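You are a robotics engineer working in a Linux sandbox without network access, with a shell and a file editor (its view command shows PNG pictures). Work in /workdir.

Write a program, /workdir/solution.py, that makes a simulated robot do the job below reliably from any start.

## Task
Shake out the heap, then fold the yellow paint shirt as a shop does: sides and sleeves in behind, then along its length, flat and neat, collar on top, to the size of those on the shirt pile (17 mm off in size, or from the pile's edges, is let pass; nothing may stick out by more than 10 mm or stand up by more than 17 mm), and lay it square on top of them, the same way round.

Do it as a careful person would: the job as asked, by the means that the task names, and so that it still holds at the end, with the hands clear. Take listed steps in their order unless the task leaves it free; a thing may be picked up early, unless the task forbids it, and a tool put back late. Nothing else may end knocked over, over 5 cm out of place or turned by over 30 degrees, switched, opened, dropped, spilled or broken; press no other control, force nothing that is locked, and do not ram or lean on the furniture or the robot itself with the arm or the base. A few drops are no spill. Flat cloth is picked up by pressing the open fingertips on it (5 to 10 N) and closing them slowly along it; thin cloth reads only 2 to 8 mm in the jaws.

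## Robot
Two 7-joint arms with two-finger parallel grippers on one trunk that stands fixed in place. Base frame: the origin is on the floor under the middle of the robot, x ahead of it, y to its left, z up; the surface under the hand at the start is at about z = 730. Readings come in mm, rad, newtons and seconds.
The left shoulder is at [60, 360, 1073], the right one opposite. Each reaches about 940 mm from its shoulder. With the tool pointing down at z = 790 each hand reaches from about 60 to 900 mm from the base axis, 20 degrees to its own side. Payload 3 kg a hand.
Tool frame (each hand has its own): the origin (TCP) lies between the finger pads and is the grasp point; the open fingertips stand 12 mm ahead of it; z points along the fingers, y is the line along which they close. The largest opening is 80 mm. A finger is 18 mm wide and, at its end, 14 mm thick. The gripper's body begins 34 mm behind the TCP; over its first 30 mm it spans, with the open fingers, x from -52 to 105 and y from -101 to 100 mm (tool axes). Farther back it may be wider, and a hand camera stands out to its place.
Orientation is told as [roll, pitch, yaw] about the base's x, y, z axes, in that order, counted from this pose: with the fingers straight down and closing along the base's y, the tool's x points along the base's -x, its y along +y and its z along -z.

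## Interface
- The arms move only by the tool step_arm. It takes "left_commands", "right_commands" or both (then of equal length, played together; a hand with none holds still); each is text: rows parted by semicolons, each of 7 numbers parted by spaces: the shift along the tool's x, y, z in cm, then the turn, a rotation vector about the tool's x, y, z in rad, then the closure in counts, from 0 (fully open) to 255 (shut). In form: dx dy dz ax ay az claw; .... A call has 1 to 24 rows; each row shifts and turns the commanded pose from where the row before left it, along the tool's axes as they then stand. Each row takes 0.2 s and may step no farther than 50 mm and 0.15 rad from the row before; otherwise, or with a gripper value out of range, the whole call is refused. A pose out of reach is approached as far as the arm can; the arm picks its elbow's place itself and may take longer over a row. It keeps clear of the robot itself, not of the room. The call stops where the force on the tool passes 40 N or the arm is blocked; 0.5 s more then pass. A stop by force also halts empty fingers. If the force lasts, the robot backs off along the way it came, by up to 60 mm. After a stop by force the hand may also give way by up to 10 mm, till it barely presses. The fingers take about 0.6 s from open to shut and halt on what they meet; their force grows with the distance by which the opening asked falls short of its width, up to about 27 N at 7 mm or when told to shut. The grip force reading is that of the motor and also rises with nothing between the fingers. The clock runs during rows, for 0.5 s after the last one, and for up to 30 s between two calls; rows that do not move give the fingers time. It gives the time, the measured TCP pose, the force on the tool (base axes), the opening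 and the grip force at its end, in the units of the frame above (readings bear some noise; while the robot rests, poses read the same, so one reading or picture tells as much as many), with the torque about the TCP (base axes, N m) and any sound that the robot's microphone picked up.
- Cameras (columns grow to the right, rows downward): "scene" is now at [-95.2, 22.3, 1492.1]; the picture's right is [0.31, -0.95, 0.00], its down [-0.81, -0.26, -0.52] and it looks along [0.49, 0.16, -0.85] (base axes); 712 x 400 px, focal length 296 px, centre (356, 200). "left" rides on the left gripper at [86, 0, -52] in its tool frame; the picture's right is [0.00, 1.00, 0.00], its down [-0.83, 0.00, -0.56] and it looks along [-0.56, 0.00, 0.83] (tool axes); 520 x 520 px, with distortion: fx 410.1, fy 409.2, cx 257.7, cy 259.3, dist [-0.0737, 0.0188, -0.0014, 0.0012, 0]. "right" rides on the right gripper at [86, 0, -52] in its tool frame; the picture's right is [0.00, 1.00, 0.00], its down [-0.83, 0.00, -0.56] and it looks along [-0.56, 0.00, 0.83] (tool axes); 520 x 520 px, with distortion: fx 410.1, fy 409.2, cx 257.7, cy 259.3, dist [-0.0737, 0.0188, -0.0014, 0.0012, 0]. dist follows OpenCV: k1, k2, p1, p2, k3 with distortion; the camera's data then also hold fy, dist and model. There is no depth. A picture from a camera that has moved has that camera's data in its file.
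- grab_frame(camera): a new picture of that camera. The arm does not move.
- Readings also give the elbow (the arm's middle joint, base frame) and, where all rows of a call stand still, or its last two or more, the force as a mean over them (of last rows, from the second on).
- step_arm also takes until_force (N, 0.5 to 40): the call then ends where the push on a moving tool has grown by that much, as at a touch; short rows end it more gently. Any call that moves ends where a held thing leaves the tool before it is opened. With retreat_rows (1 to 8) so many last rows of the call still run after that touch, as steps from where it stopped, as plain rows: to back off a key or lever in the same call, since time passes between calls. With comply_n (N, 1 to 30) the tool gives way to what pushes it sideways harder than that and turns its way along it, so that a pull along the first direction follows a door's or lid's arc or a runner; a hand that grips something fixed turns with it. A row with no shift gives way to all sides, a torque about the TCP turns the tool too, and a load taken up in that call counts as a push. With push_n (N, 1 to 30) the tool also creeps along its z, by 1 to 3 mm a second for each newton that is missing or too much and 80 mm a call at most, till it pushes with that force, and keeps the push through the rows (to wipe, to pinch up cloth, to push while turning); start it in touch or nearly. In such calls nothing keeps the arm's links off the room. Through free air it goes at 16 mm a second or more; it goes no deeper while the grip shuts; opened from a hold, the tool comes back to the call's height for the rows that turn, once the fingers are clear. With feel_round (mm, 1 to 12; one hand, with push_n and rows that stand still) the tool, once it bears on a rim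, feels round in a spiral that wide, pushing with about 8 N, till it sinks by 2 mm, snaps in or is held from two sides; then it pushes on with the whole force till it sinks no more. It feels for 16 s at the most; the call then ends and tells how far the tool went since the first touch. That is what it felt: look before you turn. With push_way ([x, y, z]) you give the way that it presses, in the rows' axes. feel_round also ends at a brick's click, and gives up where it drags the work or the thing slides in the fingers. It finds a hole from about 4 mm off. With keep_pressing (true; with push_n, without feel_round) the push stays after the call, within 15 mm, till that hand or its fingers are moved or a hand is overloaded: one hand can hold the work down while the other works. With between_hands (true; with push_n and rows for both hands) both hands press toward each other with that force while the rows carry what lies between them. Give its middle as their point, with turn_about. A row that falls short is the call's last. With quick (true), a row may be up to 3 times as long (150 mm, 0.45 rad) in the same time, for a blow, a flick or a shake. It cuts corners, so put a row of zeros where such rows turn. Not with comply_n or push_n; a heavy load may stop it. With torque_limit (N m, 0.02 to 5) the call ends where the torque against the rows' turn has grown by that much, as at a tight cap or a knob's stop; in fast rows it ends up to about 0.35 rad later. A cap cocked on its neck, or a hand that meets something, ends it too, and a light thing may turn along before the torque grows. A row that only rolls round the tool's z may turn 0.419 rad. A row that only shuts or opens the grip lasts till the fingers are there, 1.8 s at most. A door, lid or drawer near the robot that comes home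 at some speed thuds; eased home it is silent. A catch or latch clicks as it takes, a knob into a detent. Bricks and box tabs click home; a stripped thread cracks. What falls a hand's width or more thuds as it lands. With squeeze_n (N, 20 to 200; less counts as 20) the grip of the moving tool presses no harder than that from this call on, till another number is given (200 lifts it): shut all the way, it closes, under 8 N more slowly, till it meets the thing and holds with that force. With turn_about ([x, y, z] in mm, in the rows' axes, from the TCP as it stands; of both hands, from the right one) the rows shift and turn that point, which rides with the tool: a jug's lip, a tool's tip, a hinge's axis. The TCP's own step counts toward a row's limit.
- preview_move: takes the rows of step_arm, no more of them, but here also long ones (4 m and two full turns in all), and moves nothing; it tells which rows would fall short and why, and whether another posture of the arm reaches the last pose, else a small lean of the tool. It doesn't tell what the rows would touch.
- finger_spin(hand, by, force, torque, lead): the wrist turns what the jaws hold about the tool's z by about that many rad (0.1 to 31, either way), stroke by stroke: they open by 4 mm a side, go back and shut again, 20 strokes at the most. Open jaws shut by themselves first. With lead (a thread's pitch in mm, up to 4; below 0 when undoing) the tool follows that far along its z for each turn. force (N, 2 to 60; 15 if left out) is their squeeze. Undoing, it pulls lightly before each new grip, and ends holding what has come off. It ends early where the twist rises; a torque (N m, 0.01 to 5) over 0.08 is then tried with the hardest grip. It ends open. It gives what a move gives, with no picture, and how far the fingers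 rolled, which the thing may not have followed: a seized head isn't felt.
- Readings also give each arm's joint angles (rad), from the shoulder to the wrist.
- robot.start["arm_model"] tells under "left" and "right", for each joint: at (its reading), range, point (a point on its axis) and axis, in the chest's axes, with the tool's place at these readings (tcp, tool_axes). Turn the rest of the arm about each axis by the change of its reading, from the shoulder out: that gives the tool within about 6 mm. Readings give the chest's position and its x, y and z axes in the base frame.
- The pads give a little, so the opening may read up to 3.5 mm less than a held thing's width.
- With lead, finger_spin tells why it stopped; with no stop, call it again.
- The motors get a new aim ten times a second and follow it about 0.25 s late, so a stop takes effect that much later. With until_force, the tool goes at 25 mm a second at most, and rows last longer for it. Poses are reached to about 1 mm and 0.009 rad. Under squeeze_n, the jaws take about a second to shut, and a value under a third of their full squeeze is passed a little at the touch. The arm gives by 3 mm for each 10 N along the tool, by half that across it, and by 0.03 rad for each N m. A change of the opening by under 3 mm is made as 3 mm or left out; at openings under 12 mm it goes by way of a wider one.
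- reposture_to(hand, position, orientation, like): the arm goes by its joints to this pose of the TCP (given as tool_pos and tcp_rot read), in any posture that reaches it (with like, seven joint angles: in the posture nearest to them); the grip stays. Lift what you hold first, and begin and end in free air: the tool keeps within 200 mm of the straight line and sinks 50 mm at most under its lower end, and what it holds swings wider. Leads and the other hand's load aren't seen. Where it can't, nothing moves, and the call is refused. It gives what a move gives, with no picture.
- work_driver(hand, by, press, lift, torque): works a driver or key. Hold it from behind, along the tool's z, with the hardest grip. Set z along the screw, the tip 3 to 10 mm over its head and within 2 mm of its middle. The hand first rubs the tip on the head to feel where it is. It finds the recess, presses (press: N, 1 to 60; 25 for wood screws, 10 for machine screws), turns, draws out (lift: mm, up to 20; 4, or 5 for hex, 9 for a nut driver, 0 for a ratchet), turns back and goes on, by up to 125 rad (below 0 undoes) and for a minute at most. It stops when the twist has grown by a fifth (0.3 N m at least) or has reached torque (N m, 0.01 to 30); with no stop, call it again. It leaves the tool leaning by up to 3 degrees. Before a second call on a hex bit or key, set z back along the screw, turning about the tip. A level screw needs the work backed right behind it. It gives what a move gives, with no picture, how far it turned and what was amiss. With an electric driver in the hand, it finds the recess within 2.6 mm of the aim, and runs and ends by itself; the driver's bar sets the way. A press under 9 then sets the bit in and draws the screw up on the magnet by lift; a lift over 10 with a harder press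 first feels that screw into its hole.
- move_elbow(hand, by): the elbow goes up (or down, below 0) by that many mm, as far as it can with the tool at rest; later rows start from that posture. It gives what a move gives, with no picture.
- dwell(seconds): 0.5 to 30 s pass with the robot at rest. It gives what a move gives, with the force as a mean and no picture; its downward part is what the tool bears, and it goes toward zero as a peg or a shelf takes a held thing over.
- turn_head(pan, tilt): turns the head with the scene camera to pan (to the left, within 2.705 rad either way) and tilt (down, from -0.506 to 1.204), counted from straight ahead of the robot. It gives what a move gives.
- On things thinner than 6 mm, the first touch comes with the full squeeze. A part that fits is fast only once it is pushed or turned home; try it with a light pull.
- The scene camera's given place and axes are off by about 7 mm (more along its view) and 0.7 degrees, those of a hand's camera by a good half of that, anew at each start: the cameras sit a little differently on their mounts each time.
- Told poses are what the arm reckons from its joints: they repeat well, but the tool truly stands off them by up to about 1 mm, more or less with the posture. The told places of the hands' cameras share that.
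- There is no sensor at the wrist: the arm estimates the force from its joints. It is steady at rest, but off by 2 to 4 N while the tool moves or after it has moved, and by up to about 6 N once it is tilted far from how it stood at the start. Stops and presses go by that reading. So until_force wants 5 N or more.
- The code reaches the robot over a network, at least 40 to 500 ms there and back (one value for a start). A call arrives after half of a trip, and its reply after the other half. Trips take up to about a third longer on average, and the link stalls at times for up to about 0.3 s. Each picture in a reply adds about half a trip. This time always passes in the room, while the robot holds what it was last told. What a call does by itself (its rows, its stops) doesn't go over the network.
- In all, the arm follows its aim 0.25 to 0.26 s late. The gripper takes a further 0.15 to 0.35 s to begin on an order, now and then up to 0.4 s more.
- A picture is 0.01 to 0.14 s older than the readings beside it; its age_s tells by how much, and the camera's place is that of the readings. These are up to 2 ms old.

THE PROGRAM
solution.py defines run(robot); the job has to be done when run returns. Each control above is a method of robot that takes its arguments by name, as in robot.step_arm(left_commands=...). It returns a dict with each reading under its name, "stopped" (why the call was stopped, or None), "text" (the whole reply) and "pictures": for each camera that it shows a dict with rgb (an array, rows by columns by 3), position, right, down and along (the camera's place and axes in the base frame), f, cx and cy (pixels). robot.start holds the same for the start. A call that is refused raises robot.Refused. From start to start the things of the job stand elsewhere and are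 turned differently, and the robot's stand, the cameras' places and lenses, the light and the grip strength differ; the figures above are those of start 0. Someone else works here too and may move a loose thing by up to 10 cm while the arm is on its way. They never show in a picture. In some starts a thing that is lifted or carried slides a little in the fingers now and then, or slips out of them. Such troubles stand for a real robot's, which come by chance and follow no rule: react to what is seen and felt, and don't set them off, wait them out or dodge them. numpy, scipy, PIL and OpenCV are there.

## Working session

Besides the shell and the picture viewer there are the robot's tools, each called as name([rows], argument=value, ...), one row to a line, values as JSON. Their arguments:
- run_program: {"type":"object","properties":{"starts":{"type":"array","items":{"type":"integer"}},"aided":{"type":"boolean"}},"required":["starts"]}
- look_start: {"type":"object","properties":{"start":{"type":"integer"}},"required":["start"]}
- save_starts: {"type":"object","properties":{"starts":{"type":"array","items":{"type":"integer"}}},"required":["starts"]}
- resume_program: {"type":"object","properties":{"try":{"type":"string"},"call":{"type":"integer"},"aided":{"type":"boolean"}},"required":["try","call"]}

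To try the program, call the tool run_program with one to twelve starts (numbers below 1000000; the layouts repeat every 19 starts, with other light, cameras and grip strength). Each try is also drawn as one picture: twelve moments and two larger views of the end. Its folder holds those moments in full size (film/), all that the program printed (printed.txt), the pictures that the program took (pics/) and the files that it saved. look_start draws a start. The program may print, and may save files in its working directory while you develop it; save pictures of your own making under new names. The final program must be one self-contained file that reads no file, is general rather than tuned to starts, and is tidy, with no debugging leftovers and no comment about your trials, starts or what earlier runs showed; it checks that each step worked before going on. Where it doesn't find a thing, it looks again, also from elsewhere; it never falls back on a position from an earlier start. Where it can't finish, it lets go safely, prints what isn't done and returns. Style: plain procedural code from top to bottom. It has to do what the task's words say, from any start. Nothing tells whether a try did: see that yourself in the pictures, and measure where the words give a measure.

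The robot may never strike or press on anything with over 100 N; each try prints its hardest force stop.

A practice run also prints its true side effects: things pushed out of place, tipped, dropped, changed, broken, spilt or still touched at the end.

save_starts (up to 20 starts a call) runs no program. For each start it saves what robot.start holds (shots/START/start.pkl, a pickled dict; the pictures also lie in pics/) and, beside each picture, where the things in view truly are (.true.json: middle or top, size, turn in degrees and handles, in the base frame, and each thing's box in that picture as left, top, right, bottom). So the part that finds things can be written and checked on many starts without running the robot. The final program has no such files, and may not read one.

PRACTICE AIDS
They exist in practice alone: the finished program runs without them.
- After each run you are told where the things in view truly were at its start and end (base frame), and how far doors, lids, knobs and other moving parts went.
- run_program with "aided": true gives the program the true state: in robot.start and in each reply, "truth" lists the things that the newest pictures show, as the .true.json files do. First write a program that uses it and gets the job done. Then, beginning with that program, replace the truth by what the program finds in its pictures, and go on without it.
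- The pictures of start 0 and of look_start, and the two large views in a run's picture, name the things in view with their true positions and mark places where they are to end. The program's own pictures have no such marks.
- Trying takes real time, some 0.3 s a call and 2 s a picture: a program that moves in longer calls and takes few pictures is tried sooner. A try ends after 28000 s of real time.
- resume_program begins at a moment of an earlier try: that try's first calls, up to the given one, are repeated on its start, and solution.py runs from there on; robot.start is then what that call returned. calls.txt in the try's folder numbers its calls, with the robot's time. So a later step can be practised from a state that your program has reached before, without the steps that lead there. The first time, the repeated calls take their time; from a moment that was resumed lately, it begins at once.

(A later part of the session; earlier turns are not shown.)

```bash
cd /workdir && ls runs | tail -3; ls runs/031* | head -30; cat dev/logtail.py | head -60; cat dev/flow.sh
```

```text
031_start7
031_start8
031_start9
runs/031_start0:
01_look.pkl
02_pile.pkl
03_look.pkl
04_look.pkl
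05_look.pkl
06_look.pkl
07_look.pkl
08_look.pkl
09_look.pkl
10_look.pkl
11_look.pkl
12_look.pkl
13_look.pkl
14_look.pkl
15_look.pkl
16_look.pkl
17_look.pkl
18_look.pkl
19_look.pkl
20_look.pkl
21_look.pkl
22_look.pkl
23_look.pkl
24_look.pkl
25_look.pkl
26_look.pkl
27_look.pkl
calls.txt
film


# ================================================================ development only
import time, pickle, traceback
T0 = time.time(); COUNT = [0, 0]
np.set_printoptions(precision=1, suppress=True, linewidth=220)
IDS = {608839: 0, 407568: 1, 534032: 2, 601611: 3, 640289: 4, 409057: 5, 490482: 6, 527770: 7, 612360: 8, 589675: 9, 581996: 10, 478564: 11, 581303: 12, 508332: 13, 583512: 14, 549209: 15, 620863: 16, 516627: 17, 650941: 18}
def layout(robot):
    key = robot.start['left_tool_pos'][0]+robot.start['right_tool_pos'][0]*1000
    return IDS[min(IDS, key=lambda k: abs(k-key))]
def dbg(*a):
    with open('log.txt', 'a') as f: print(*a, file=f)
def brief(o):
    if isinstance(o, SimpleNamespace): return {k: (np.round(np.asarray(v, float), 3 if k in ('axis', 'stitch', 'inward') else 1).tolist()) for k, v in vars(o).items() if np.isscalar(v) or (isinstance(v, np.ndarray) and v.size < 5)}
    if isinstance(o, (tuple, list)): return [brief(v) for v in o]
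    return o
_call = call
def call(control, **a):
    r = _call(control, **a); COUNT[0] += 1; R = now.reading
    who = [f.name for f in traceback.extract_stack()[-9:-1] if f.name not in ('move', 'play', 'wrapped', 'run', 'call', '<module>', '<listcomp>')]
    dbg(f"[{COUNT[0]}] t={R['time_s']} real={time.time()-T0:.0f} {control} {a.get('camera', '')} {'>'.join(who[-3:])}")
    if control != 'grab_frame':
        for h in HANDS:
            if control != 'step_arm' or h+'_commands' in a:
                dbg('    ', h[0], R[h+'_tool_pos'], 'aim', now.aim[h][0], 'F', R[h+'_force'], 'w', R[h+'_width'], 'q', np.round(R[h+'_joint angles'], 1), 'ey', R[h+'_elbow'][1])
    for l in r['text'].split('\n'):
        if not l.startswith(('taken', 'stops so', 'left_', 'right_', 'chest', 'head', 'time_s', 'left joints', 'right joints')) and 'so far: 0 N' not in l: dbg('     !', l[:300])
    for th in r.get('truth', []):
        if 'yellow' in th['name']: dbg('     T', *[f'{k}={np.array(v).astype(int).tolist() if k != "lies_open" else v}' for k, v in th.items() if k in ('top_z', 'own_corners', 'lies_open', 'neck')])
    return r
def keep(name, pics, *rest):
    COUNT[1] += 1
    pickle.dump((pics, now.reading.get('truth'), *rest), open(f'{COUNT[1]:02d}_{name}.pkl', 'wb')); dbg('KEEP', COUNT[1], name)
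def traced(name):
    f = globals()[name]
    def wrapped(*a, **k):
        r = f(*a, **k)
        if name == 'map_cloth': keep('look', a[0], a[1], a[2])
        if name == 'pile_pictures': keep('pile', r, a[0]); dbg('TRUTH', now.reading.get('truth')); return r
        dbg('RES', name, brief(r[:2]) if name == 'straight_edges' else brief(r)); return r
    globals()[name] = wrapped
for _n in ('map_cloth', 'pile_pictures', 'straight_edges', 'fit_body', 'box_round', 'read_pile', 'spot_pile', 'reach_across'): traced(_n)
run=$1; shift
for s in "$@"; do echo -n "$s: "; grep "^== \|SETBACK\|^FLAT\|^MESS" /workdir/runs/${run}_start$s/log.txt | awk '{ if ($1=="FLAT") printf "*FLAT(%d)* ", $2; else if ($1=="MESS") printf "[%s] ", $2; else if ($1=="==") printf "%s ", $2; else if ($0!=prev) {m=$0; sub(/^SETBACK [a-z_]* /,"",m); if (m!=pm) printf "<<%s: %s>> ", $2, substr(m,1,60); pm=m} if ($1=="==") pm=""}' | sed 's/lay_by_tips/T/g; s/lay_by_hem turn_round/R/g; s/lay_by_hem shake_and_lay/H/g; s/shake_and_lay/S/g; s/trail_out/tr/g; s/return_pile spread_out/start/g; s/draw_out_sleeves/slv/g; s/fold_first_side fold_side/F1/g; s/fold_second_side fold_side/F2/g; s/fold_length/F3/g; s/plan_route push_pile/push/g; s/transfer pick_up lay_on inspect/lay/g; s/pat_flat tuck_in inspect inspect/pat/g; s/track_pile/trk/g; s/withdraw/W/g; s/return_pile/ret/g; s/fetch_pile/fetch/g' | cut -c1-900; echo; done
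```

```bash
cd /workdir && grep -n -B12 "SETBACK.*out of reach" runs/031_start15/log.txt | cut -c1-260 | head -40; echo; grep -n -B6 "SETBACK fold_length" runs/031_start3/log.txt | cut -c1-260 | head -20; echo; grep -h "     ! " runs/031_start18/log.txt | cut -c1-150 | sed 's/[0-9]\+/N/g' | sort | uniq -c | sort -rn | head
```

```text
283-     r [476.8, 169.8, 746.4] aim [477.1 169.4 743.7] F [-2.5, 0.1, 5.2] w 34.0 q [ 0.1  1.2  1.   1.7 -1.6  1.  -1.4] ey -251.0
284-     T top_z=751 own_corners=[[795, 120, 743], [816, -170, 742], [484, -282, 736], [473, 166, 737]] lies_open=0.95 neck=[380, -61, 732]
285-[69] t=119.3 real=634 step_arm  pinch>attempt>set_opening
286-     l [781.0, 113.3, 745.5] aim [779.7 115.  741.5] F [0.2, 0.0, 6.5] w 2.6 q [ 0.1  1.2  0.4  1.1 -0.5  0.9 -2.6] ey 304.9
287-     r [476.9, 169.7, 746.5] aim [477.1 169.4 743.7] F [-2.3, 0.6, 6.6] w 2.6 q [ 0.1  1.2  1.   1.7 -1.6  1.  -1.4] ey -250.9
288-     T top_z=750 own_corners=[[798, 113, 750], [821, -169, 741], [491, -281, 736], [475, 170, 736]] lies_open=0.95 neck=[384, -59, 734]
289-[70] t=122.8 real=663 step_arm  fold_first_side>fold_side>turn_over
290-     l [781.3, 4.6, 800.1] aim [781.3 -25.7 764.4] F [-1.2, 0.7, 0.0] w 2.6 q [ 0.2  1.2  0.6  1.  -1.1  1.  -2.1] ey 264.0
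291-     r [483.6, -5.3, 837.6] aim [487.1 -51.  779. ] F [1.6, 0.1, -0.5] w 2.6 q [-0.6  0.9  1.1  2.3 -1.8  0.5 -1.3] ey -452.9
292-     ! left hand out of reach, approached as far as the arm can: row 7 (row 7: the arm would meet the other arm; short by 15.0 mm and 0.035 rad)
293-     ! right hand out of reach, approached as far as the arm can: row 7 (row 7: the arm would meet the other arm; short by 23.0 mm and 0.035 rad)
294-     T top_z=839 own_corners=[[796, 3, 810], [821, -169, 741], [491, -281, 736], [482, -2, 828]] lies_open=0.74 neck=[387, -56, 734]
295:SETBACK fold_side a move was out of reach
296:SETBACK fold_first_side a move was out of reach

463-     T top_z=774 own_corners=[[751, -64, 739], [752, -58, 759], [458, -80, 768], [429, -10, 762]] lies_open=0.47 neck=[339, -44, 732]
464-KEEP 9 look
465-RES map_cloth {'corner': [180.0, -470.0], 'level': 736.0, 'whole': 1.0, 'area': 67940.0, 'blots': 32.0, 'middle': [540.7, -44.2]}
466-RES box_round {'middle': [544.6, -46.7], 'axis': [-1.0, 0.019], 'length': 435.1, 'width': 193.1}
467-RES fold_sides {'middle': [544.6, -46.7], 'axis': [-1.0, 0.019], 'length': 435.1, 'width': 193.1}
468-STATE fold_sides {'name': 'yellow paint shirt', 'centre': [534.0, -46.0, 739.0], 'corners': [[763.0, 11.0, 743.0], [358.0, 52.0, 739.0], [324.0, -99.0, 737.0], [754.0, -127.0, 740.0]], 'top_z': 774.0, 'own_corners': [[751.0, -64.0, 739.0], [752.0, -58.0, 7
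469:SETBACK fold_length the sides did not fold in to the width of the pile

     15      ! stopped in row N (left hand): the force on the tool passed its limit at N N (the readings are from after the stop); the commanded pose is now 
      5      ! stopped in row N (right hand): the force on the tool changed by as much as was asked; the commanded pose now lies on the row's line, as far alo
      1      ! stopped in row N (left hand): the force on the tool changed by as much as was asked; the commanded pose now lies on the row's line, as far alo
```

```bash
cd /workdir && cat dev/v31.py | head -70; sed -n 469,480p runs/031_start3/log.txt | cut -c1-200; grep -B4 "force on the tool passed" runs/031_start18/log.txt | grep "step_arm" | awk '{print $5}' | sort | uniq -c
```

```text
class Enough(Exception): pass
_c2 = call
def call(control, **a):
    if now.reading['time_s'] > 800: raise Enough()
    return _c2(control, **a)
def slip_in(name, hands, after):
    """Lets go with these hands in the midst of the next such step."""
    f = globals()[name]
    def g(*a):
        globals()[name] = f; after(*a); set_opening(hands, 30); raise Setback('made slip')
    globals()[name] = g
def mess(kind):
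    dbg('MESS', kind, now.reading['time_s'])
    width = now.pile.width - NARROW; widths = np.array([width - TAPER, width])
    half = lambda ends, slack: move({h: ((now.aim[h][0] + ends[h][0]) / 2 + [0, 0, 70],) for h in HANDS})
    if kind == 'hang':
        cloth, hem, _ = read_shirt(); pinch(cloth, hem_spots(cloth, hem), LAY_OPENING)
        move(abreast(400, 470, 280)); set_opening(['left'], 30); raise Setback('made slip')
    if kind == 'side': slip_in('turn_over', HANDS, half)
    shirt = fold_first_side(widths)
    fold_second_side(shirt, widths)
    if kind == 'strip': raise Setback('made')
    fold_length(shirt.axis, width, now.pile.length)
    cloth = look(9); pick_up(cloth, box_round(cloth.outline, shirt.axis), 0); set_opening(['right'], 30); raise Setback('made slip')
def do_job():
    get_bearings(); k = layout(now.robot); kinds = ['hang', 'side', 'strip', 'packet']
    for n in range(9):
        t = now.reading['time_s']
        insist(4, spread_out); dbg('FLAT', now.reading['time_s'] - t, now.shakes); now.shakes = 1
        try: mess(kinds[(k + n) % 4])
        except Setback: withdraw()
_r2 = run
def run(robot):
    try: _r2(robot)
    except Enough: dbg('ENOUGH')
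SETBACK fold_length the sides did not fold in to the width of the pile
== withdraw 105
[106] t=176.5 real=968 step_arm  withdraw>attempt>set_opening
     l [560.1, 149.4, 1150.4] aim [ 560.1  149.4 1150.4] F [0.1, 0.2, -1.6] w 40.1 q [-0.1  0.   0.6  1.8 -0.2  1.4 -1. ] ey 322.2
     r [560.5, -250.2, 1149.9] aim [ 560.5 -250.3 1149.9] F [-0.3, -2.8, 1.6] w 40.1 q [-1.4  0.5  1.9  2.  -0.6  1.5 -0.9] ey -461.0
     T top_z=774 own_corners=[[751, -64, 739], [752, -58, 759], [458, -80, 768], [429, -10, 762]] lies_open=0.47 neck=[339, -44, 732]
[107] t=177.3 real=969 reposture_to  attempt>hands_up>unwind
     l [560.1, 149.4, 1150.4] aim [ 560.1  149.4 1150.4] F [0.2, 0.2, -1.4] w 40.1 q [-0.1  0.   0.6  1.8 -0.2  1.4 -1. ] ey 322.2
     r [560.5, -250.2, 1149.9] aim [ 560.5 -250.2 1149.9] F [-0.3, -2.8, 1.7] w 40.1 q [-1.4  0.5  1.9  2.  -0.6  1.5 -0.9] ey -461.0
     T top_z=774 own_corners=[[751, -64, 739], [752, -58, 759], [458, -80, 768], [429, -10, 762]] lies_open=0.47 neck=[339, -44, 732]
[108] t=178.2 real=970 reposture_to  attempt>hands_up>unwind
     l [560.3, 149.2, 1150.3] aim [ 560.1  149.4 1150.4] F [-0.6, -0.3, -0.4] w 40.1 q [-0.1  0.   0.6  1.8 -0.2  1.4 -1. ] ey 322.2
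     15 turn_round>slide>attempt
```

```bash
cd /workdir && grep -n "RES fit_body\|RES reach_across" runs/031_start15/log.txt | head -3 | cut -c1-200;  sed -n 268,296p runs/031_start15/log.txt | cut -c1-220; cat dev/snaps.py | head -40
```

```text
162:RES fit_body {'hem': [528.7, -41.9], 'axis': [1.0, -0.029], 'miss': 26.5, 'worst': 129.2}
237:RES fit_body {'hem': [810.5, -35.3], 'axis': [-0.999, -0.047], 'miss': 5.2, 'worst': 12.0}
258:RES fit_body {'hem': [810.4, -36.2], 'axis': [-0.999, -0.045], 'miss': 5.3, 'worst': 12.7}
RES reach_across 224.6056174285874
RES reach_across 221.11144692287553
RES reach_across 214.12310591145177
RES reach_across 157.38520152108674
RES reach_across 229.30347240818435
[65] t=115.0 real=611 step_arm  fold_first_side>fold_side>pinch
     l [780.0, 114.0, 852.1] aim [779.7 115.  852. ] F [0.4, 0.6, 1.7] w 34.0 q [ 0.   1.   0.5  1.2 -0.5  1.1 -2.6] ey 316.1
     r [476.0, 168.2, 852.7] aim [477.1 169.4 854.2] F [-1.8, 0.8, -0.4] w 34.0 q [ 0.   1.   1.1  1.8 -1.4  1.1 -1.5] ey -276.0
     T top_z=753 own_corners=[[794, 122, 743], [816, -170, 742], [484, -282, 736], [475, 168, 744]] lies_open=0.95 neck=[380, -61, 732]
[66] t=115.0 real=614 grab_frame left pinch>check_unmoved>picture_from
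     T top_z=753 own_corners=[[794, 122, 743], [816, -170, 742], [484, -282, 736], [475, 168, 744]] lies_open=0.95 neck=[380, -61, 732]
[67] t=115.0 real=615 grab_frame right pinch>check_unmoved>picture_from
     T top_z=753 own_corners=[[794, 122, 743], [816, -170, 742], [484, -282, 736], [475, 168, 744]] lies_open=0.95 neck=[380, -61, 732]
[68] t=117.9 real=623 step_arm  fold_side>pinch>attempt
     l [780.8, 114.1, 745.4] aim [779.7 115.  741.5] F [1.0, 0.6, 5.9] w 34.0 q [ 0.1  1.2  0.4  1.1 -0.5  0.9 -2.6] ey 306.0
     r [476.8, 169.8, 746.4] aim [477.1 169.4 743.7] F [-2.5, 0.1, 5.2] w 34.0 q [ 0.1  1.2  1.   1.7 -1.6  1.  -1.4] ey -251.0
     T top_z=751 own_corners=[[795, 120, 743], [816, -170, 742], [484, -282, 736], [473, 166, 737]] lies_open=0.95 neck=[380, -61, 732]
[69] t=119.3 real=634 step_arm  pinch>attempt>set_opening
     l [781.0, 113.3, 745.5] aim [779.7 115.  741.5] F [0.2, 0.0, 6.5] w 2.6 q [ 0.1  1.2  0.4  1.1 -0.5  0.9 -2.6] ey 304.9
     r [476.9, 169.7, 746.5] aim [477.1 169.4 743.7] F [-2.3, 0.6, 6.6] w 2.6 q [ 0.1  1.2  1.   1.7 -1.6  1.  -1.4] ey -250.9
     T top_z=750 own_corners=[[798, 113, 750], [821, -169, 741], [491, -281, 736], [475, 170, 736]] lies_open=0.95 neck=[384, -59, 734]
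[70] t=122.8 real=663 step_arm  fold_first_side>fold_side>turn_over
     l [781.3, 4.6, 800.1] aim [781.3 -25.7 764.4] F [-1.2, 0.7, 0.0] w 2.6 q [ 0.2  1.2  0.6  1.  -1.1  1.  -2.1] ey 264.0
     r [483.6, -5.3, 837.6] aim [487.1 -51.  779. ] F [1.6, 0.1, -0.5] w 2.6 q [-0.6  0.9  1.1  2.3 -1.8  0.5 -1.3] ey -452.9
     ! left hand out of reach, approached as far as the arm can: row 7 (row 7: the arm would meet the other arm; short by 15.0 mm and 0.035 rad)
     ! right hand out of reach, approached as far as the arm can: row 7 (row 7: the arm would meet the other arm; short by 23.0 mm and 0.035 rad)
     T top_z=839 own_corners=[[796, 3, 810], [821, -169, 741], [491, -281, 736], [482, -2, 828]] lies_open=0.74 neck=[387, -56, 734]
SETBACK fold_side a move was out of reach
SETBACK fold_first_side a move was out of reach
def truth_of(tag):
    for th in now.reading.get('truth', []):
        if 'shirt' in th['name']: dbg('STATE', tag, {k: v for k, v in th.items() if k not in ('box',)})
for _n in ('spread_out', 'draw_out_sleeves', 'fold_side', 'fold_first_side', 'fold_second_side', 'fold_length', 'fetch_pile', 'transfer', 'pick_up', 'lay_on', 'inspect', 'tuck_in', 'pat_flat', 'track_pile', 'return_pile', 'plan_route', 'push_pile', 'withdraw', 'turn_round', 'shake_and_lay', 'trail_out', 'lay_by_tips', 'lay_by_hem'):
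    def _w(name=_n, f=globals()[_n]):
        def wrapped(*a, **k):
            dbg('==', name, COUNT[0])
            try: r = f(*a, **k)
            except Setback as e: dbg('SETBACK', name, str(e)[:140]); raise
            dbg('RES', name + '_' * (name == 'fold_length'), r if name == 'plan_route' else r[1].T.ravel() if name == 'inspect' else brief(r[1:] if isinstance(r, tuple) else r)); truth_of(name + '_' * (name == 'fold_length')); return r
        return wrapped
    globals()[_n] = _w()

_box = box_round
def box_round(*a):
    r = _box(*a); tag = {'fold_length': 'fold_sides', 'fold_shirt': 'fold_length'}.get(traceback.extract_stack()[-2].name)
    if tag: dbg('RES', tag, brief(r)); truth_of(tag)
    return r
```

```bash
cd /workdir && for d in runs/030_start* runs/029_start* runs/028_start*; do echo -n "$(basename $d) "; grep -m1 "RES read_pile" $d/log.txt | grep -o "'length.*" | tr -d "\n" | cut -c1-40 | tr -d '\n'; grep -m1 "RES fold_sides" $d/log.txt | grep -o "'length.*" | tr -d "\n"; grep -m1 "RES fold_length " $d/log.txt | grep -o "'length.*" | tr -d "\n";  grep "RES inspect" $d/log.txt | tail -1 | cut -c12-60; done | sed "s/'length'://g; s/'width'://g"; grep -m1 "RES read_pile" runs/031_start3/log.txt
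```

```text
030_start76  220.1,  179.6, 'height 436.8,  177.1} 217.0,  178.0} [ 2.8  3.2 -1.4 -3.3]
030_start77  220.4,  179.5, 'height 441.3,  183.0} 218.4,  186.2} [10.3 -2.   5.1 -1.6]
030_start78  220.0,  180.9, 'height 440.8,  175.2} 218.0,  177.6} [ 7.  -0.9  2.1  1.3]
030_start79  220.8,  178.5, 'height 436.8,  183.0} 218.8,  184.4} [ 3.7 -0.4 -9.3  7. ]
030_start80  219.8,  179.0, 'height 444.1,  174.5} 211.5,  178.0} [1.6 1.9 5.9 1.8]
030_start81  222.2,  182.1, 'height 441.0,  173.9} 217.9,  177.0} [-0.8  5.6  3.8 -3.8]
030_start82  219.5,  179.9, 'height 436.1,  180.0} 219.0,  181.0} [ 8.9 -6.7 -3.3  3.8]
030_start83  220.5,  180.7, 'height 451.2,  181.1} 213.8,  185.4}030_start84  219.7,  178.7, 'height 442.3,  167.7} 215.4,  173.9} [-4.8  1.9 -3.5 -2.5]
030_start85  220.8,  183.0, 'height 442.0,  187.0} 216.4,  190.3} [10.3 -2.2  7.8  4.2]
030_start91  220.7,  181.2, 'height 434.5,  172.9} 225.6,  174.6} [ 1.3  5.1 -1.  -3.8]
030_start92  219.5,  178.2, 'height 437.1,  173.9} 217.5,  178.2} [-1.7  1.  -1.1  3.1]
029_start0  221.2,  180.3, 'height029_start1  220.2,  180.1, 'height 440.9,  171.6} 214.0,  174.0} [ 4.5 -4.2 -1.8 -2.3]
029_start11  218.1,  179.6, 'height 440.8,  174.4} 214.5,  176.5} [-4.7  5.1 -1.7  0.5]
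029_start13  219.7,  180.8, 'height 440.6,  169.7} 217.0,  173.9} [12.6  2.8  0.6 -0.6]
029_start15  219.8,  180.1, 'height029_start16  218.4,  178.8, 'height 437.3,  168.5} 210.1,  170.4} [ 0.5 -3.2 -7.5  1.5]
029_start18  219.8,  180.0, 'height 434.5,  180.9} 215.5,  183.6} [ 7.6 -6.3 -0.4  0.1]
029_start3  220.2,  182.2, 'height 435.3,  169.4} 212.4,  173.3} [-2.3  4.1 -2.1 -5.6]
029_start5  218.0,  179.1, 'height 434.0,  177.1} 216.0,  179.3} [ 7.2  0.3 -9.8  0.1]
029_start6  221.0,  179.7, 'height 436.0,  164.0} 221.5,  166.8} [  4.   -1.8 -12.4   4.7]
029_start7  221.2,  181.5, 'height 446.7,  175.5} 215.0,  181.0} [3.7 0.2 3.6 3. ]
029_start8  220.7,  178.5, 'height028_start0  220.7,  179.7, 'height 440.9,  171.3}] 211.5,  177.2} [0.1 2.  6.7 1.4]
028_start1  221.1,  179.7, 'height 437.3,  175.1}] 214.4,  184.4} [ 5.8 -4.6  1.6 10.3]
028_start11  217.8,  179.5, 'height 441.3,  175.6}] 216.2,  180.1} [4.2 0.2 4.3 2.1]
028_start13  220.7,  181.3, 'height 443.5,  177.0}] 215.3,  178.2} [ 4.8 -1.2  0.3  2.2]
028_start15  219.6,  180.1, 'height 443.0,  169.0}] 219.4,  173.7} [13.1  3.6  2.1 -2.1]
028_start16  218.8,  179.1, 'height 436.6,  165.7}]028_start18  219.2,  180.0, 'height 441.2,  173.6}] 220.4,  179.7} [11.9  1.6  5.7  9. ]
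028_start3  221.2,  183.8, 'height 439.7,  172.2}] 214.2,  173.9} [ 4.  -1.2 -3.3 -4.6]
028_start5  218.5,  179.1, 'height 441.5,  168.0}] 212.3,  171.9} [  3.9  -0.5 -11.    1.3]
028_start6  220.6,  180.4, 'height 442.6,  175.1}] 216.0,  178.0} [11.9  0.1  8.1  3. ]
028_start7  221.0,  181.6, 'height 441.3,  170.0}] 219.0,  170.5} [ 7.9 -6.8 -2.4 -0.3]
028_start8  222.0,  179.6, 'height 441.6,  158.9}] 219.8,  164.3} [ 3.9 -4.  -8.3  1.1]
RES read_pile {'middle': [724.5, -531.3], 'axis': [0.832, 0.555], 'length': 218.6, 'width': 179.2, 'height': 35.0}
```

```bash
cd /workdir && cp -r src src_031 && cat src/[a-e]_*.py > /tmp/all.py && python - <<'E'
import re,ast
s=open('/tmp/all.py').read(); t=ast.parse(s)
names=[]
for n in t.body:
    if isinstance(n,ast.Assign):
        for x in ast.walk(n.targets[0]):
            if isinstance(x,ast.Name): names.append(x.id)
    if isinstance(n,ast.FunctionDef): names.append(n.name)
print({n:len(re.findall(r'\b'+n+r'\b',s))-1 for n in names if len(re.findall(r'\b'+n+r'\b',s))<2})
print(max(len(l) for l in s.split('\n')), sum(len(l)>130 for l in s.split('\n')), sum(len(l)>120 for l in s.split('\n')))
E
grep -B3 "force on the tool passed" runs/031_start18/log.txt | cut -c1-170 | head -24; python -m pyflakes /tmp/all.py 2>&1 | head
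```

```text
{}
147 11 31
[155] t=274.2 real=1653 step_arm  turn_round>slide>attempt
     l [517.9, -9.4, 745.4] aim [630.1  -9.9 744.4] F [1.5, 0.2, 0.2] w 9.9 q [ 0.3  0.7  0.3  2.1 -0.5  0.3 -0. ] ey 251.9
     r [627.7, -192.0, 745.2] aim [ 517.9 -190.1  744.4] F [0.9, -0.5, 3.8] w 0.0 q [-0.7  1.1  1.   1.9 -1.1  0.8 -1.2] ey -493.1
     ! stopped in row 4 (left hand): the force on the tool passed its limit at 40 N (the readings are from after the stop); the commanded pose is now the measured one
--
[158] t=278.6 real=1658 step_arm  turn_round>slide>attempt
     l [518.9, -9.4, 744.7] aim [630.1  20.1 744.4] F [1.9, 0.8, 0.5] w 9.9 q [ 0.3  0.7  0.3  2.1 -0.5  0.3 -0. ] ey 251.0
     r [629.7, -190.9, 744.7] aim [ 517.9 -160.1  744.4] F [-3.6, 1.1, 0.5] w 0.0 q [-0.6  1.1  0.9  1.9 -1.1  0.8 -1.2] ey -490.1
     ! stopped in row 4 (left hand): the force on the tool passed its limit at 40 N (the readings are from after the stop); the commanded pose is now the measured one
--
[165] t=289.1 real=1675 step_arm  turn_round>slide>attempt
     l [527.8, -0.3, 745.4] aim [627.6  -8.3 744.4] F [1.3, 0.6, 0.9] w 0.0 q [ 0.3  0.7  0.3  2.1 -0.5  0.4 -0.2] ey 258.0
     r [617.7, -193.3, 745.4] aim [ 520.4 -191.7  744.4] F [-2.5, -0.9, 0.6] w 0.0 q [-0.7  1.1  0.9  1.9 -1.1  0.8 -1.1] ey -493.0
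     ! stopped in row 5 (left hand): the force on the tool passed its limit at 40 N (the readings are from after the stop); the commanded pose is now the measured one
--
[168] t=294.2 real=1682 step_arm  turn_round>slide>attempt
     l [535.1, 2.6, 744.5] aim [627.6  21.7 744.4] F [1.7, -0.4, 0.5] w 0.0 q [ 0.3  0.7  0.3  2.  -0.5  0.4 -0.2] ey 265.0
     r [613.3, -193.9, 744.4] aim [ 520.4 -161.7  744.4] F [-1.4, 0.7, -0.1] w 0.0 q [-0.7  1.1  0.9  2.  -1.1  0.8 -1. ] ey -493.1
     ! stopped in row 6 (left hand): the force on the tool passed its limit at 40 N (the readings are from after the stop); the commanded pose is now the measured one
--
[175] t=304.5 real=1698 step_arm  turn_round>slide>attempt
     l [521.6, -2.9, 745.9] aim [627.6  -8.3 744.4] F [1.5, -0.4, 2.0] w 0.0 q [ 0.3  0.7  0.3  2.1 -0.5  0.3 -0.1] ey 257.0
     r [622.3, -190.7, 745.0] aim [ 520.4 -191.7  744.4] F [-1.5, 1.1, 2.0] w 0.0 q [-0.6  1.1  0.9  1.9 -1.1  0.8 -1.2] ey -489.9
     ! stopped in row 4 (left hand): the force on the tool passed its limit at 40 N (the readings are from after the stop); the commanded pose is now the measured one
python3.13: No module named pyflakes
```

```bash
cd /workdir && bash dev/flow.sh 031 18 3 && python dev/rounds.py /tmp/r.png 031 0.22 MESS 18 && python -c "
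from PIL import Image; print(Image.open('/tmp/r.png').size)"
```

```text
18: spread_out T S H *FLAT(70)* [strip] F1 F2 W spread_out T tr tr S R R R R R R R R R R T tr tr S T tr tr S R T tr tr S T tr tr 

3: spread_out T S R H *FLAT(101)* [packet] F1 F2 F3 <<F3: the sides did not fold in to the width of the pile>> W spread_out T tr tr S R R R R R R R R R R T tr tr S T tr tr S R T tr tr S T tr tr 

(1452, 396)
```

View /tmp/r.png

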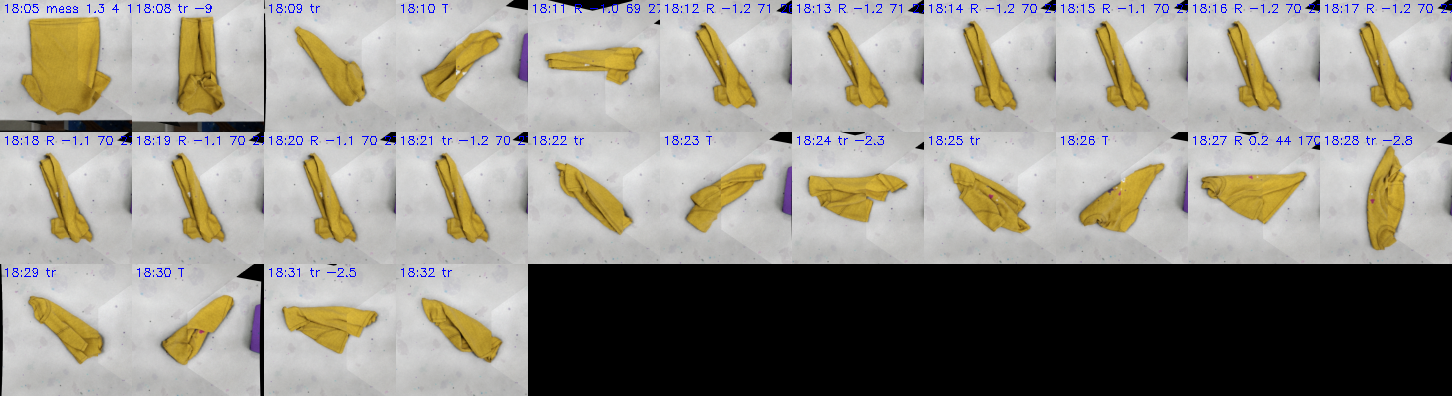

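```bash
cd /workdir && sed -n '/^\[153\]/,/^\[156\]/p' runs/031_start18/log.txt | cut -c1-200; grep -h "force on the tool passed" runs/0{24,25,26,27,28,29,30,31}_start*/log.txt | wc -l; for f in runs/0{24,25,26,27,28,29,30,31}_start*/log.txt; do grep -B4 "force on the tool passed" $f | grep "step_arm" | awk -v f=$f '{print f, $5}'; done | sort | uniq -c
```

```text
[153] t=269.2 real=1647 step_arm  lay_by_hem>turn_round>slide
     l [629.5, -10.3, 844.8] aim [630.1  -9.9 844.4] F [0.0, 0.2, 0.4] w 0.0 q [ 0.   0.8  0.6  1.7 -0.5  0.8 -1.3] ey 308.1
     r [518.8, -190.3, 845.1] aim [ 517.9 -190.1  844.4] F [-1.5, 1.1, 1.2] w 0.0 q [-0.9  0.6  1.1  2.4 -0.9  0.6 -0. ] ey -472.9
     T top_z=773 own_corners=[[753, 25, 732], [733, 32, 735], [436, -83, 731], [472, -158, 731]] lies_open=0.31 neck=[428, -198, 744]
[154] t=272.8 real=1651 step_arm  lay_by_hem>turn_round>slide
     l [518.3, -9.9, 759.0] aim [517.9  -9.9 758.8] F [0.5, 1.1, 0.2] w 0.0 q [ 0.3  0.7  0.3  2.1 -0.5  0.3 -0. ] ey 256.0
     r [629.9, -191.1, 758.9] aim [ 630.1 -190.1  758.8] F [-1.2, -2.0, 1.3] w 0.0 q [-0.7  1.1  1.   1.9 -1.1  0.9 -1.2] ey -494.9
     T top_z=773 own_corners=[[753, 25, 732], [733, 32, 735], [436, -83, 731], [472, -158, 731]] lies_open=0.31 neck=[428, -198, 744]
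[155] t=274.2 real=1653 step_arm  turn_round>slide>attempt
     l [517.9, -9.4, 745.4] aim [630.1  -9.9 744.4] F [1.5, 0.2, 0.2] w 9.9 q [ 0.3  0.7  0.3  2.1 -0.5  0.3 -0. ] ey 251.9
     r [627.7, -192.0, 745.2] aim [ 517.9 -190.1  744.4] F [0.9, -0.5, 3.8] w 0.0 q [-0.7  1.1  1.   1.9 -1.1  0.8 -1.2] ey -493.1
     ! stopped in row 4 (left hand): the force on the tool passed its limit at 40 N (the readings are from after the stop); the commanded pose is now the measured one
     T top_z=773 own_corners=[[753, 25, 732], [733, 32, 735], [436, -83, 731], [472, -158, 731]] lies_open=0.31 neck=[428, -198, 744]
[156] t=275.9 real=1655 step_arm  lay_by_hem>turn_round>slide
90
      4 runs/024_start57/log.txt return_pile>push_pile>attempt
      1 runs/024_start60/log.txt fold_shirt>spread_out>pinch
      3 runs/024_start60/log.txt pinch>attempt>set_opening
      5 runs/024_start60/log.txt return_pile>push_pile>attempt
      6 runs/024_start63/log.txt return_pile>push_pile>attempt
      5 runs/024_start64/log.txt return_pile>push_pile>attempt
      7 runs/024_start65/log.txt pinch>attempt>set_opening
      4 runs/024_start65/log.txt return_pile>push_pile>attempt
      2 runs/024_start68/log.txt return_pile>push_pile>attempt
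      4 runs/024_start71/log.txt return_pile>push_pile>attempt
      3 runs/024_start72/log.txt return_pile>push_pile>attempt
      8 runs/024_start73/log.txt return_pile>push_pile>attempt
      3 runs/024_start75/log.txt return_pile>push_pile>attempt
      1 runs/025_start5/log.txt _run_module_as_main>_run_code
      1 runs/028_start1/log.txt return_pile>push_pile>attempt
      1 runs/028_start13/log.txt return_pile>push_pile>attempt
      1 runs/028_start15/log.txt insist>return_pile>push_pile
      4 runs/028_start15/log.txt return_pile>push_pile>attempt
      1 runs/028_start16/log.txt turn_round>slide>attempt
      1 runs/028_start8/log.txt return_pile>push_pile>attempt
      1 runs/030_start83/log.txt insist>return_pile>push_pile
      3 runs/030_start83/log.txt pinch>attempt>set_opening
      3 runs/030_start83/log.txt return_pile>push_pile>attempt
     15 runs/031_start18/log.txt turn_round>slide>attempt
      1 runs/031_start7/log.txt pinch>attempt>set_opening
```

```bash
cd /workdir && cat > dev/hemstat.py <<'E'
import sys,glob,re,ast
rows=[]
for run in sys.argv[1:]:
  for f in sorted(glob.glob(f'runs/{run}_start*/log.txt')):
    L=open(f).read().split('\n'); seq=[]; area=score=miss=blots=None; messed=False
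    for i,l in enumerate(L):
        if l.startswith(('MESS','SETBACK')): messed=True
        if l.startswith('RES map_cloth {'): d=ast.literal_eval(l[14:]); area=d['area']; blots=d['blots']; score=miss=None
        if l.startswith('RES straight_edges [{'): d=ast.literal_eval(l[19:]); score=d[0]['score']; inw=d[0]['inward']
        if l.startswith('RES fit_body {'): miss=ast.literal_eval(l[13:])['miss']
        if l.startswith('== lay_by_hem'): seq.append(['R' if L[i+1].startswith('== turn_round') else 'H',int(area/1000),score,miss,int(blots),round(inw[0],1),messed])
        if l.startswith('== lay_by_tips'):
            rows+=[r+['fail',f.split('/')[1]] for r in seq]; seq=[]
        if l.startswith('RES spread_out'):
            rows+=[r+[f'ok{len(seq)-k}',f.split('/')[1]] for k,r in enumerate(seq)]; seq=[]
import numpy as np
n=[r for r in rows if not r[6]]
print('normal',len(n),'fails',sum(r[7]=='fail' for r in n))
for k in 'HR':
    a=np.array([r[1:4] for r in n if r[0]==k]); print(k,len(a),np.percentile(a,[0,10,50,90,100],axis=0).T.round(1).tolist())
for r in sorted([r for r in rows if r[6] or r[7]=='fail'],key=lambda r:r[1]): print(*r)
E
python dev/hemstat.py 028 029 030 031 | awk '!s[$1 $2 $8 $9]++' | head -90
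```

```text
normal 33 fails 0
H 28 [[87.0, 90.4, 95.0, 124.2, 130.0], [-0.6, 0.9, 1.1, 1.3, 1.3], [6.0, 9.9, 26.6, 29.9, 31.6]]
R 5 [[88.0, 88.8, 90.0, 93.8, 95.0], [0.9, 1.0, 1.1, 1.3, 1.3], [27.8, 28.0, 28.6, 30.0, 30.2]]
R 40 -1.2 70.1 234 0.2 True fail 031_start18
R 41 -1.2 70.6 283 0.3 True fail 031_start18
R 42 -1.0 68.9 194 1.0 True fail 031_start18
H 59 -0.9 50.4 0 -0.8 True ok7 031_start6
R 64 0.2 43.5 73 0.6 True fail 031_start18
R 66 -1.4 42.7 0 0.7 True fail 031_start1
R 67 -0.4 41.3 0 0.7 True fail 031_start2
H 70 0.1 33.6 281 -1.0 True ok3 031_start6
R 71 0.5 36.2 102 0.6 True ok8 031_start6
R 72 -0.2 35.0 0 0.8 True fail 030_start83
H 72 -0.4 35.1 0 -1.0 True fail 030_start83
R 72 0.1 39.6 0 0.6 True fail 031_start13
R 72 -0.4 41.8 0 -0.7 True fail 031_start3
H 72 0.7 33.5 22 -1.0 True ok5 031_start6
R 75 -0.2 38.9 986 0.5 True fail 031_start0
R 75 -1.4 38.7 0 0.6 True fail 031_start3
H 75 0.3 31.3 425 -1.0 True ok4 031_start6
H 76 0.7 32.8 0 -1.0 True ok6 031_start6
H 77 -1.0 33.8 594 0.7 True ok4 031_start7
H 85 -0.8 23.7 557 1.0 True fail 030_start83
R 89 -0.2 24.9 922 0.2 True fail 030_start83
R 90 -1.4 25.3 112 0.4 True fail 031_start13
H 100 1.0 23.9 1264 1.0 True ok1 031_start7
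H 104 1.2 23.0 1520 1.0 True ok2 031_start7
H 105 1.6 21.6 1300 1.0 True ok1 031_start15
H 109 0.9 16.9 1679 1.0 True ok1 031_start6
H 110 -0.6 22.2 0 -1.0 True ok8 031_start15
H 111 0.3 17.9 0 -1.0 True ok7 031_start15
H 112 0.4 16.0 0 -1.0 True ok2 031_start15
R 113 1.5 19.9 1637 0.0 True ok3 031_start7
H 115 0.4 15.6 0 -1.0 True ok6 031_start15
H 115 -0.3 15.0 0 -1.0 True ok5 031_start15
R 115 0.5 14.2 0 -0.1 True ok3 031_start15
H 116 0.6 15.7 0 -1.0 True ok7 031_start1
H 117 0.6 17.2 0 -1.0 True fail 031_start15
R 121 -1.0 37.9 0 -0.1 True ok4 031_start15
H 122 0.4 12.6 0 -1.0 True ok8 031_start9
R 124 0.6 13.2 0 -0.1 True fail 030_start83
H 124 0.2 14.1 0 -1.0 True ok2 031_start13
H 124 0.5 12.7 0 -1.0 True ok7 031_start9
H 124 1.0 9.9 0 -1.0 True ok2 031_start9
H 125 1.0 9.6 0 -1.0 True ok3 031_start9
R 126 0.5 14.3 0 -1.0 True fail 031_start15
H 126 0.4 10.9 0 -1.0 True ok6 031_start9
H 126 0.3 11.4 0 -1.0 True ok5 031_start9
H 127 0.4 10.7 0 -1.0 True ok6 031_start1
H 128 0.4 10.6 0 -1.0 True ok5 031_start1
H 128 -1.3 13.7 0 -1.0 True ok4 031_start1
H 128 1.1 6.9 0 -1.0 True ok1 031_start15
H 128 0.3 11.9 0 -1.0 True fail 031_start15
H 128 0.9 6.9 0 -1.0 True ok1 031_start9
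H 129 0.4 10.5 0 -1.0 True ok4 031_start9
H 130 -0.0 11.2 0 -1.0 True ok3 031_start1
H 130 -0.0 11.2 0 -1.0 True ok2 031_start1
H 130 0.4 10.8 0 -1.0 True fail 031_start15
H 132 0.5 5.9 0 -1.0 True ok1 031_start7
H 133 0.5 8.8 0 -1.0 True ok1 031_start1
R 133 1.0 7.8 2248 -0.4 True ok2 031_start6
H 136 1.1 4.7 0 -1.0 True ok1 031_start13
H 136 1.3 6.5 0 -1.0 True ok1 031_start7
```

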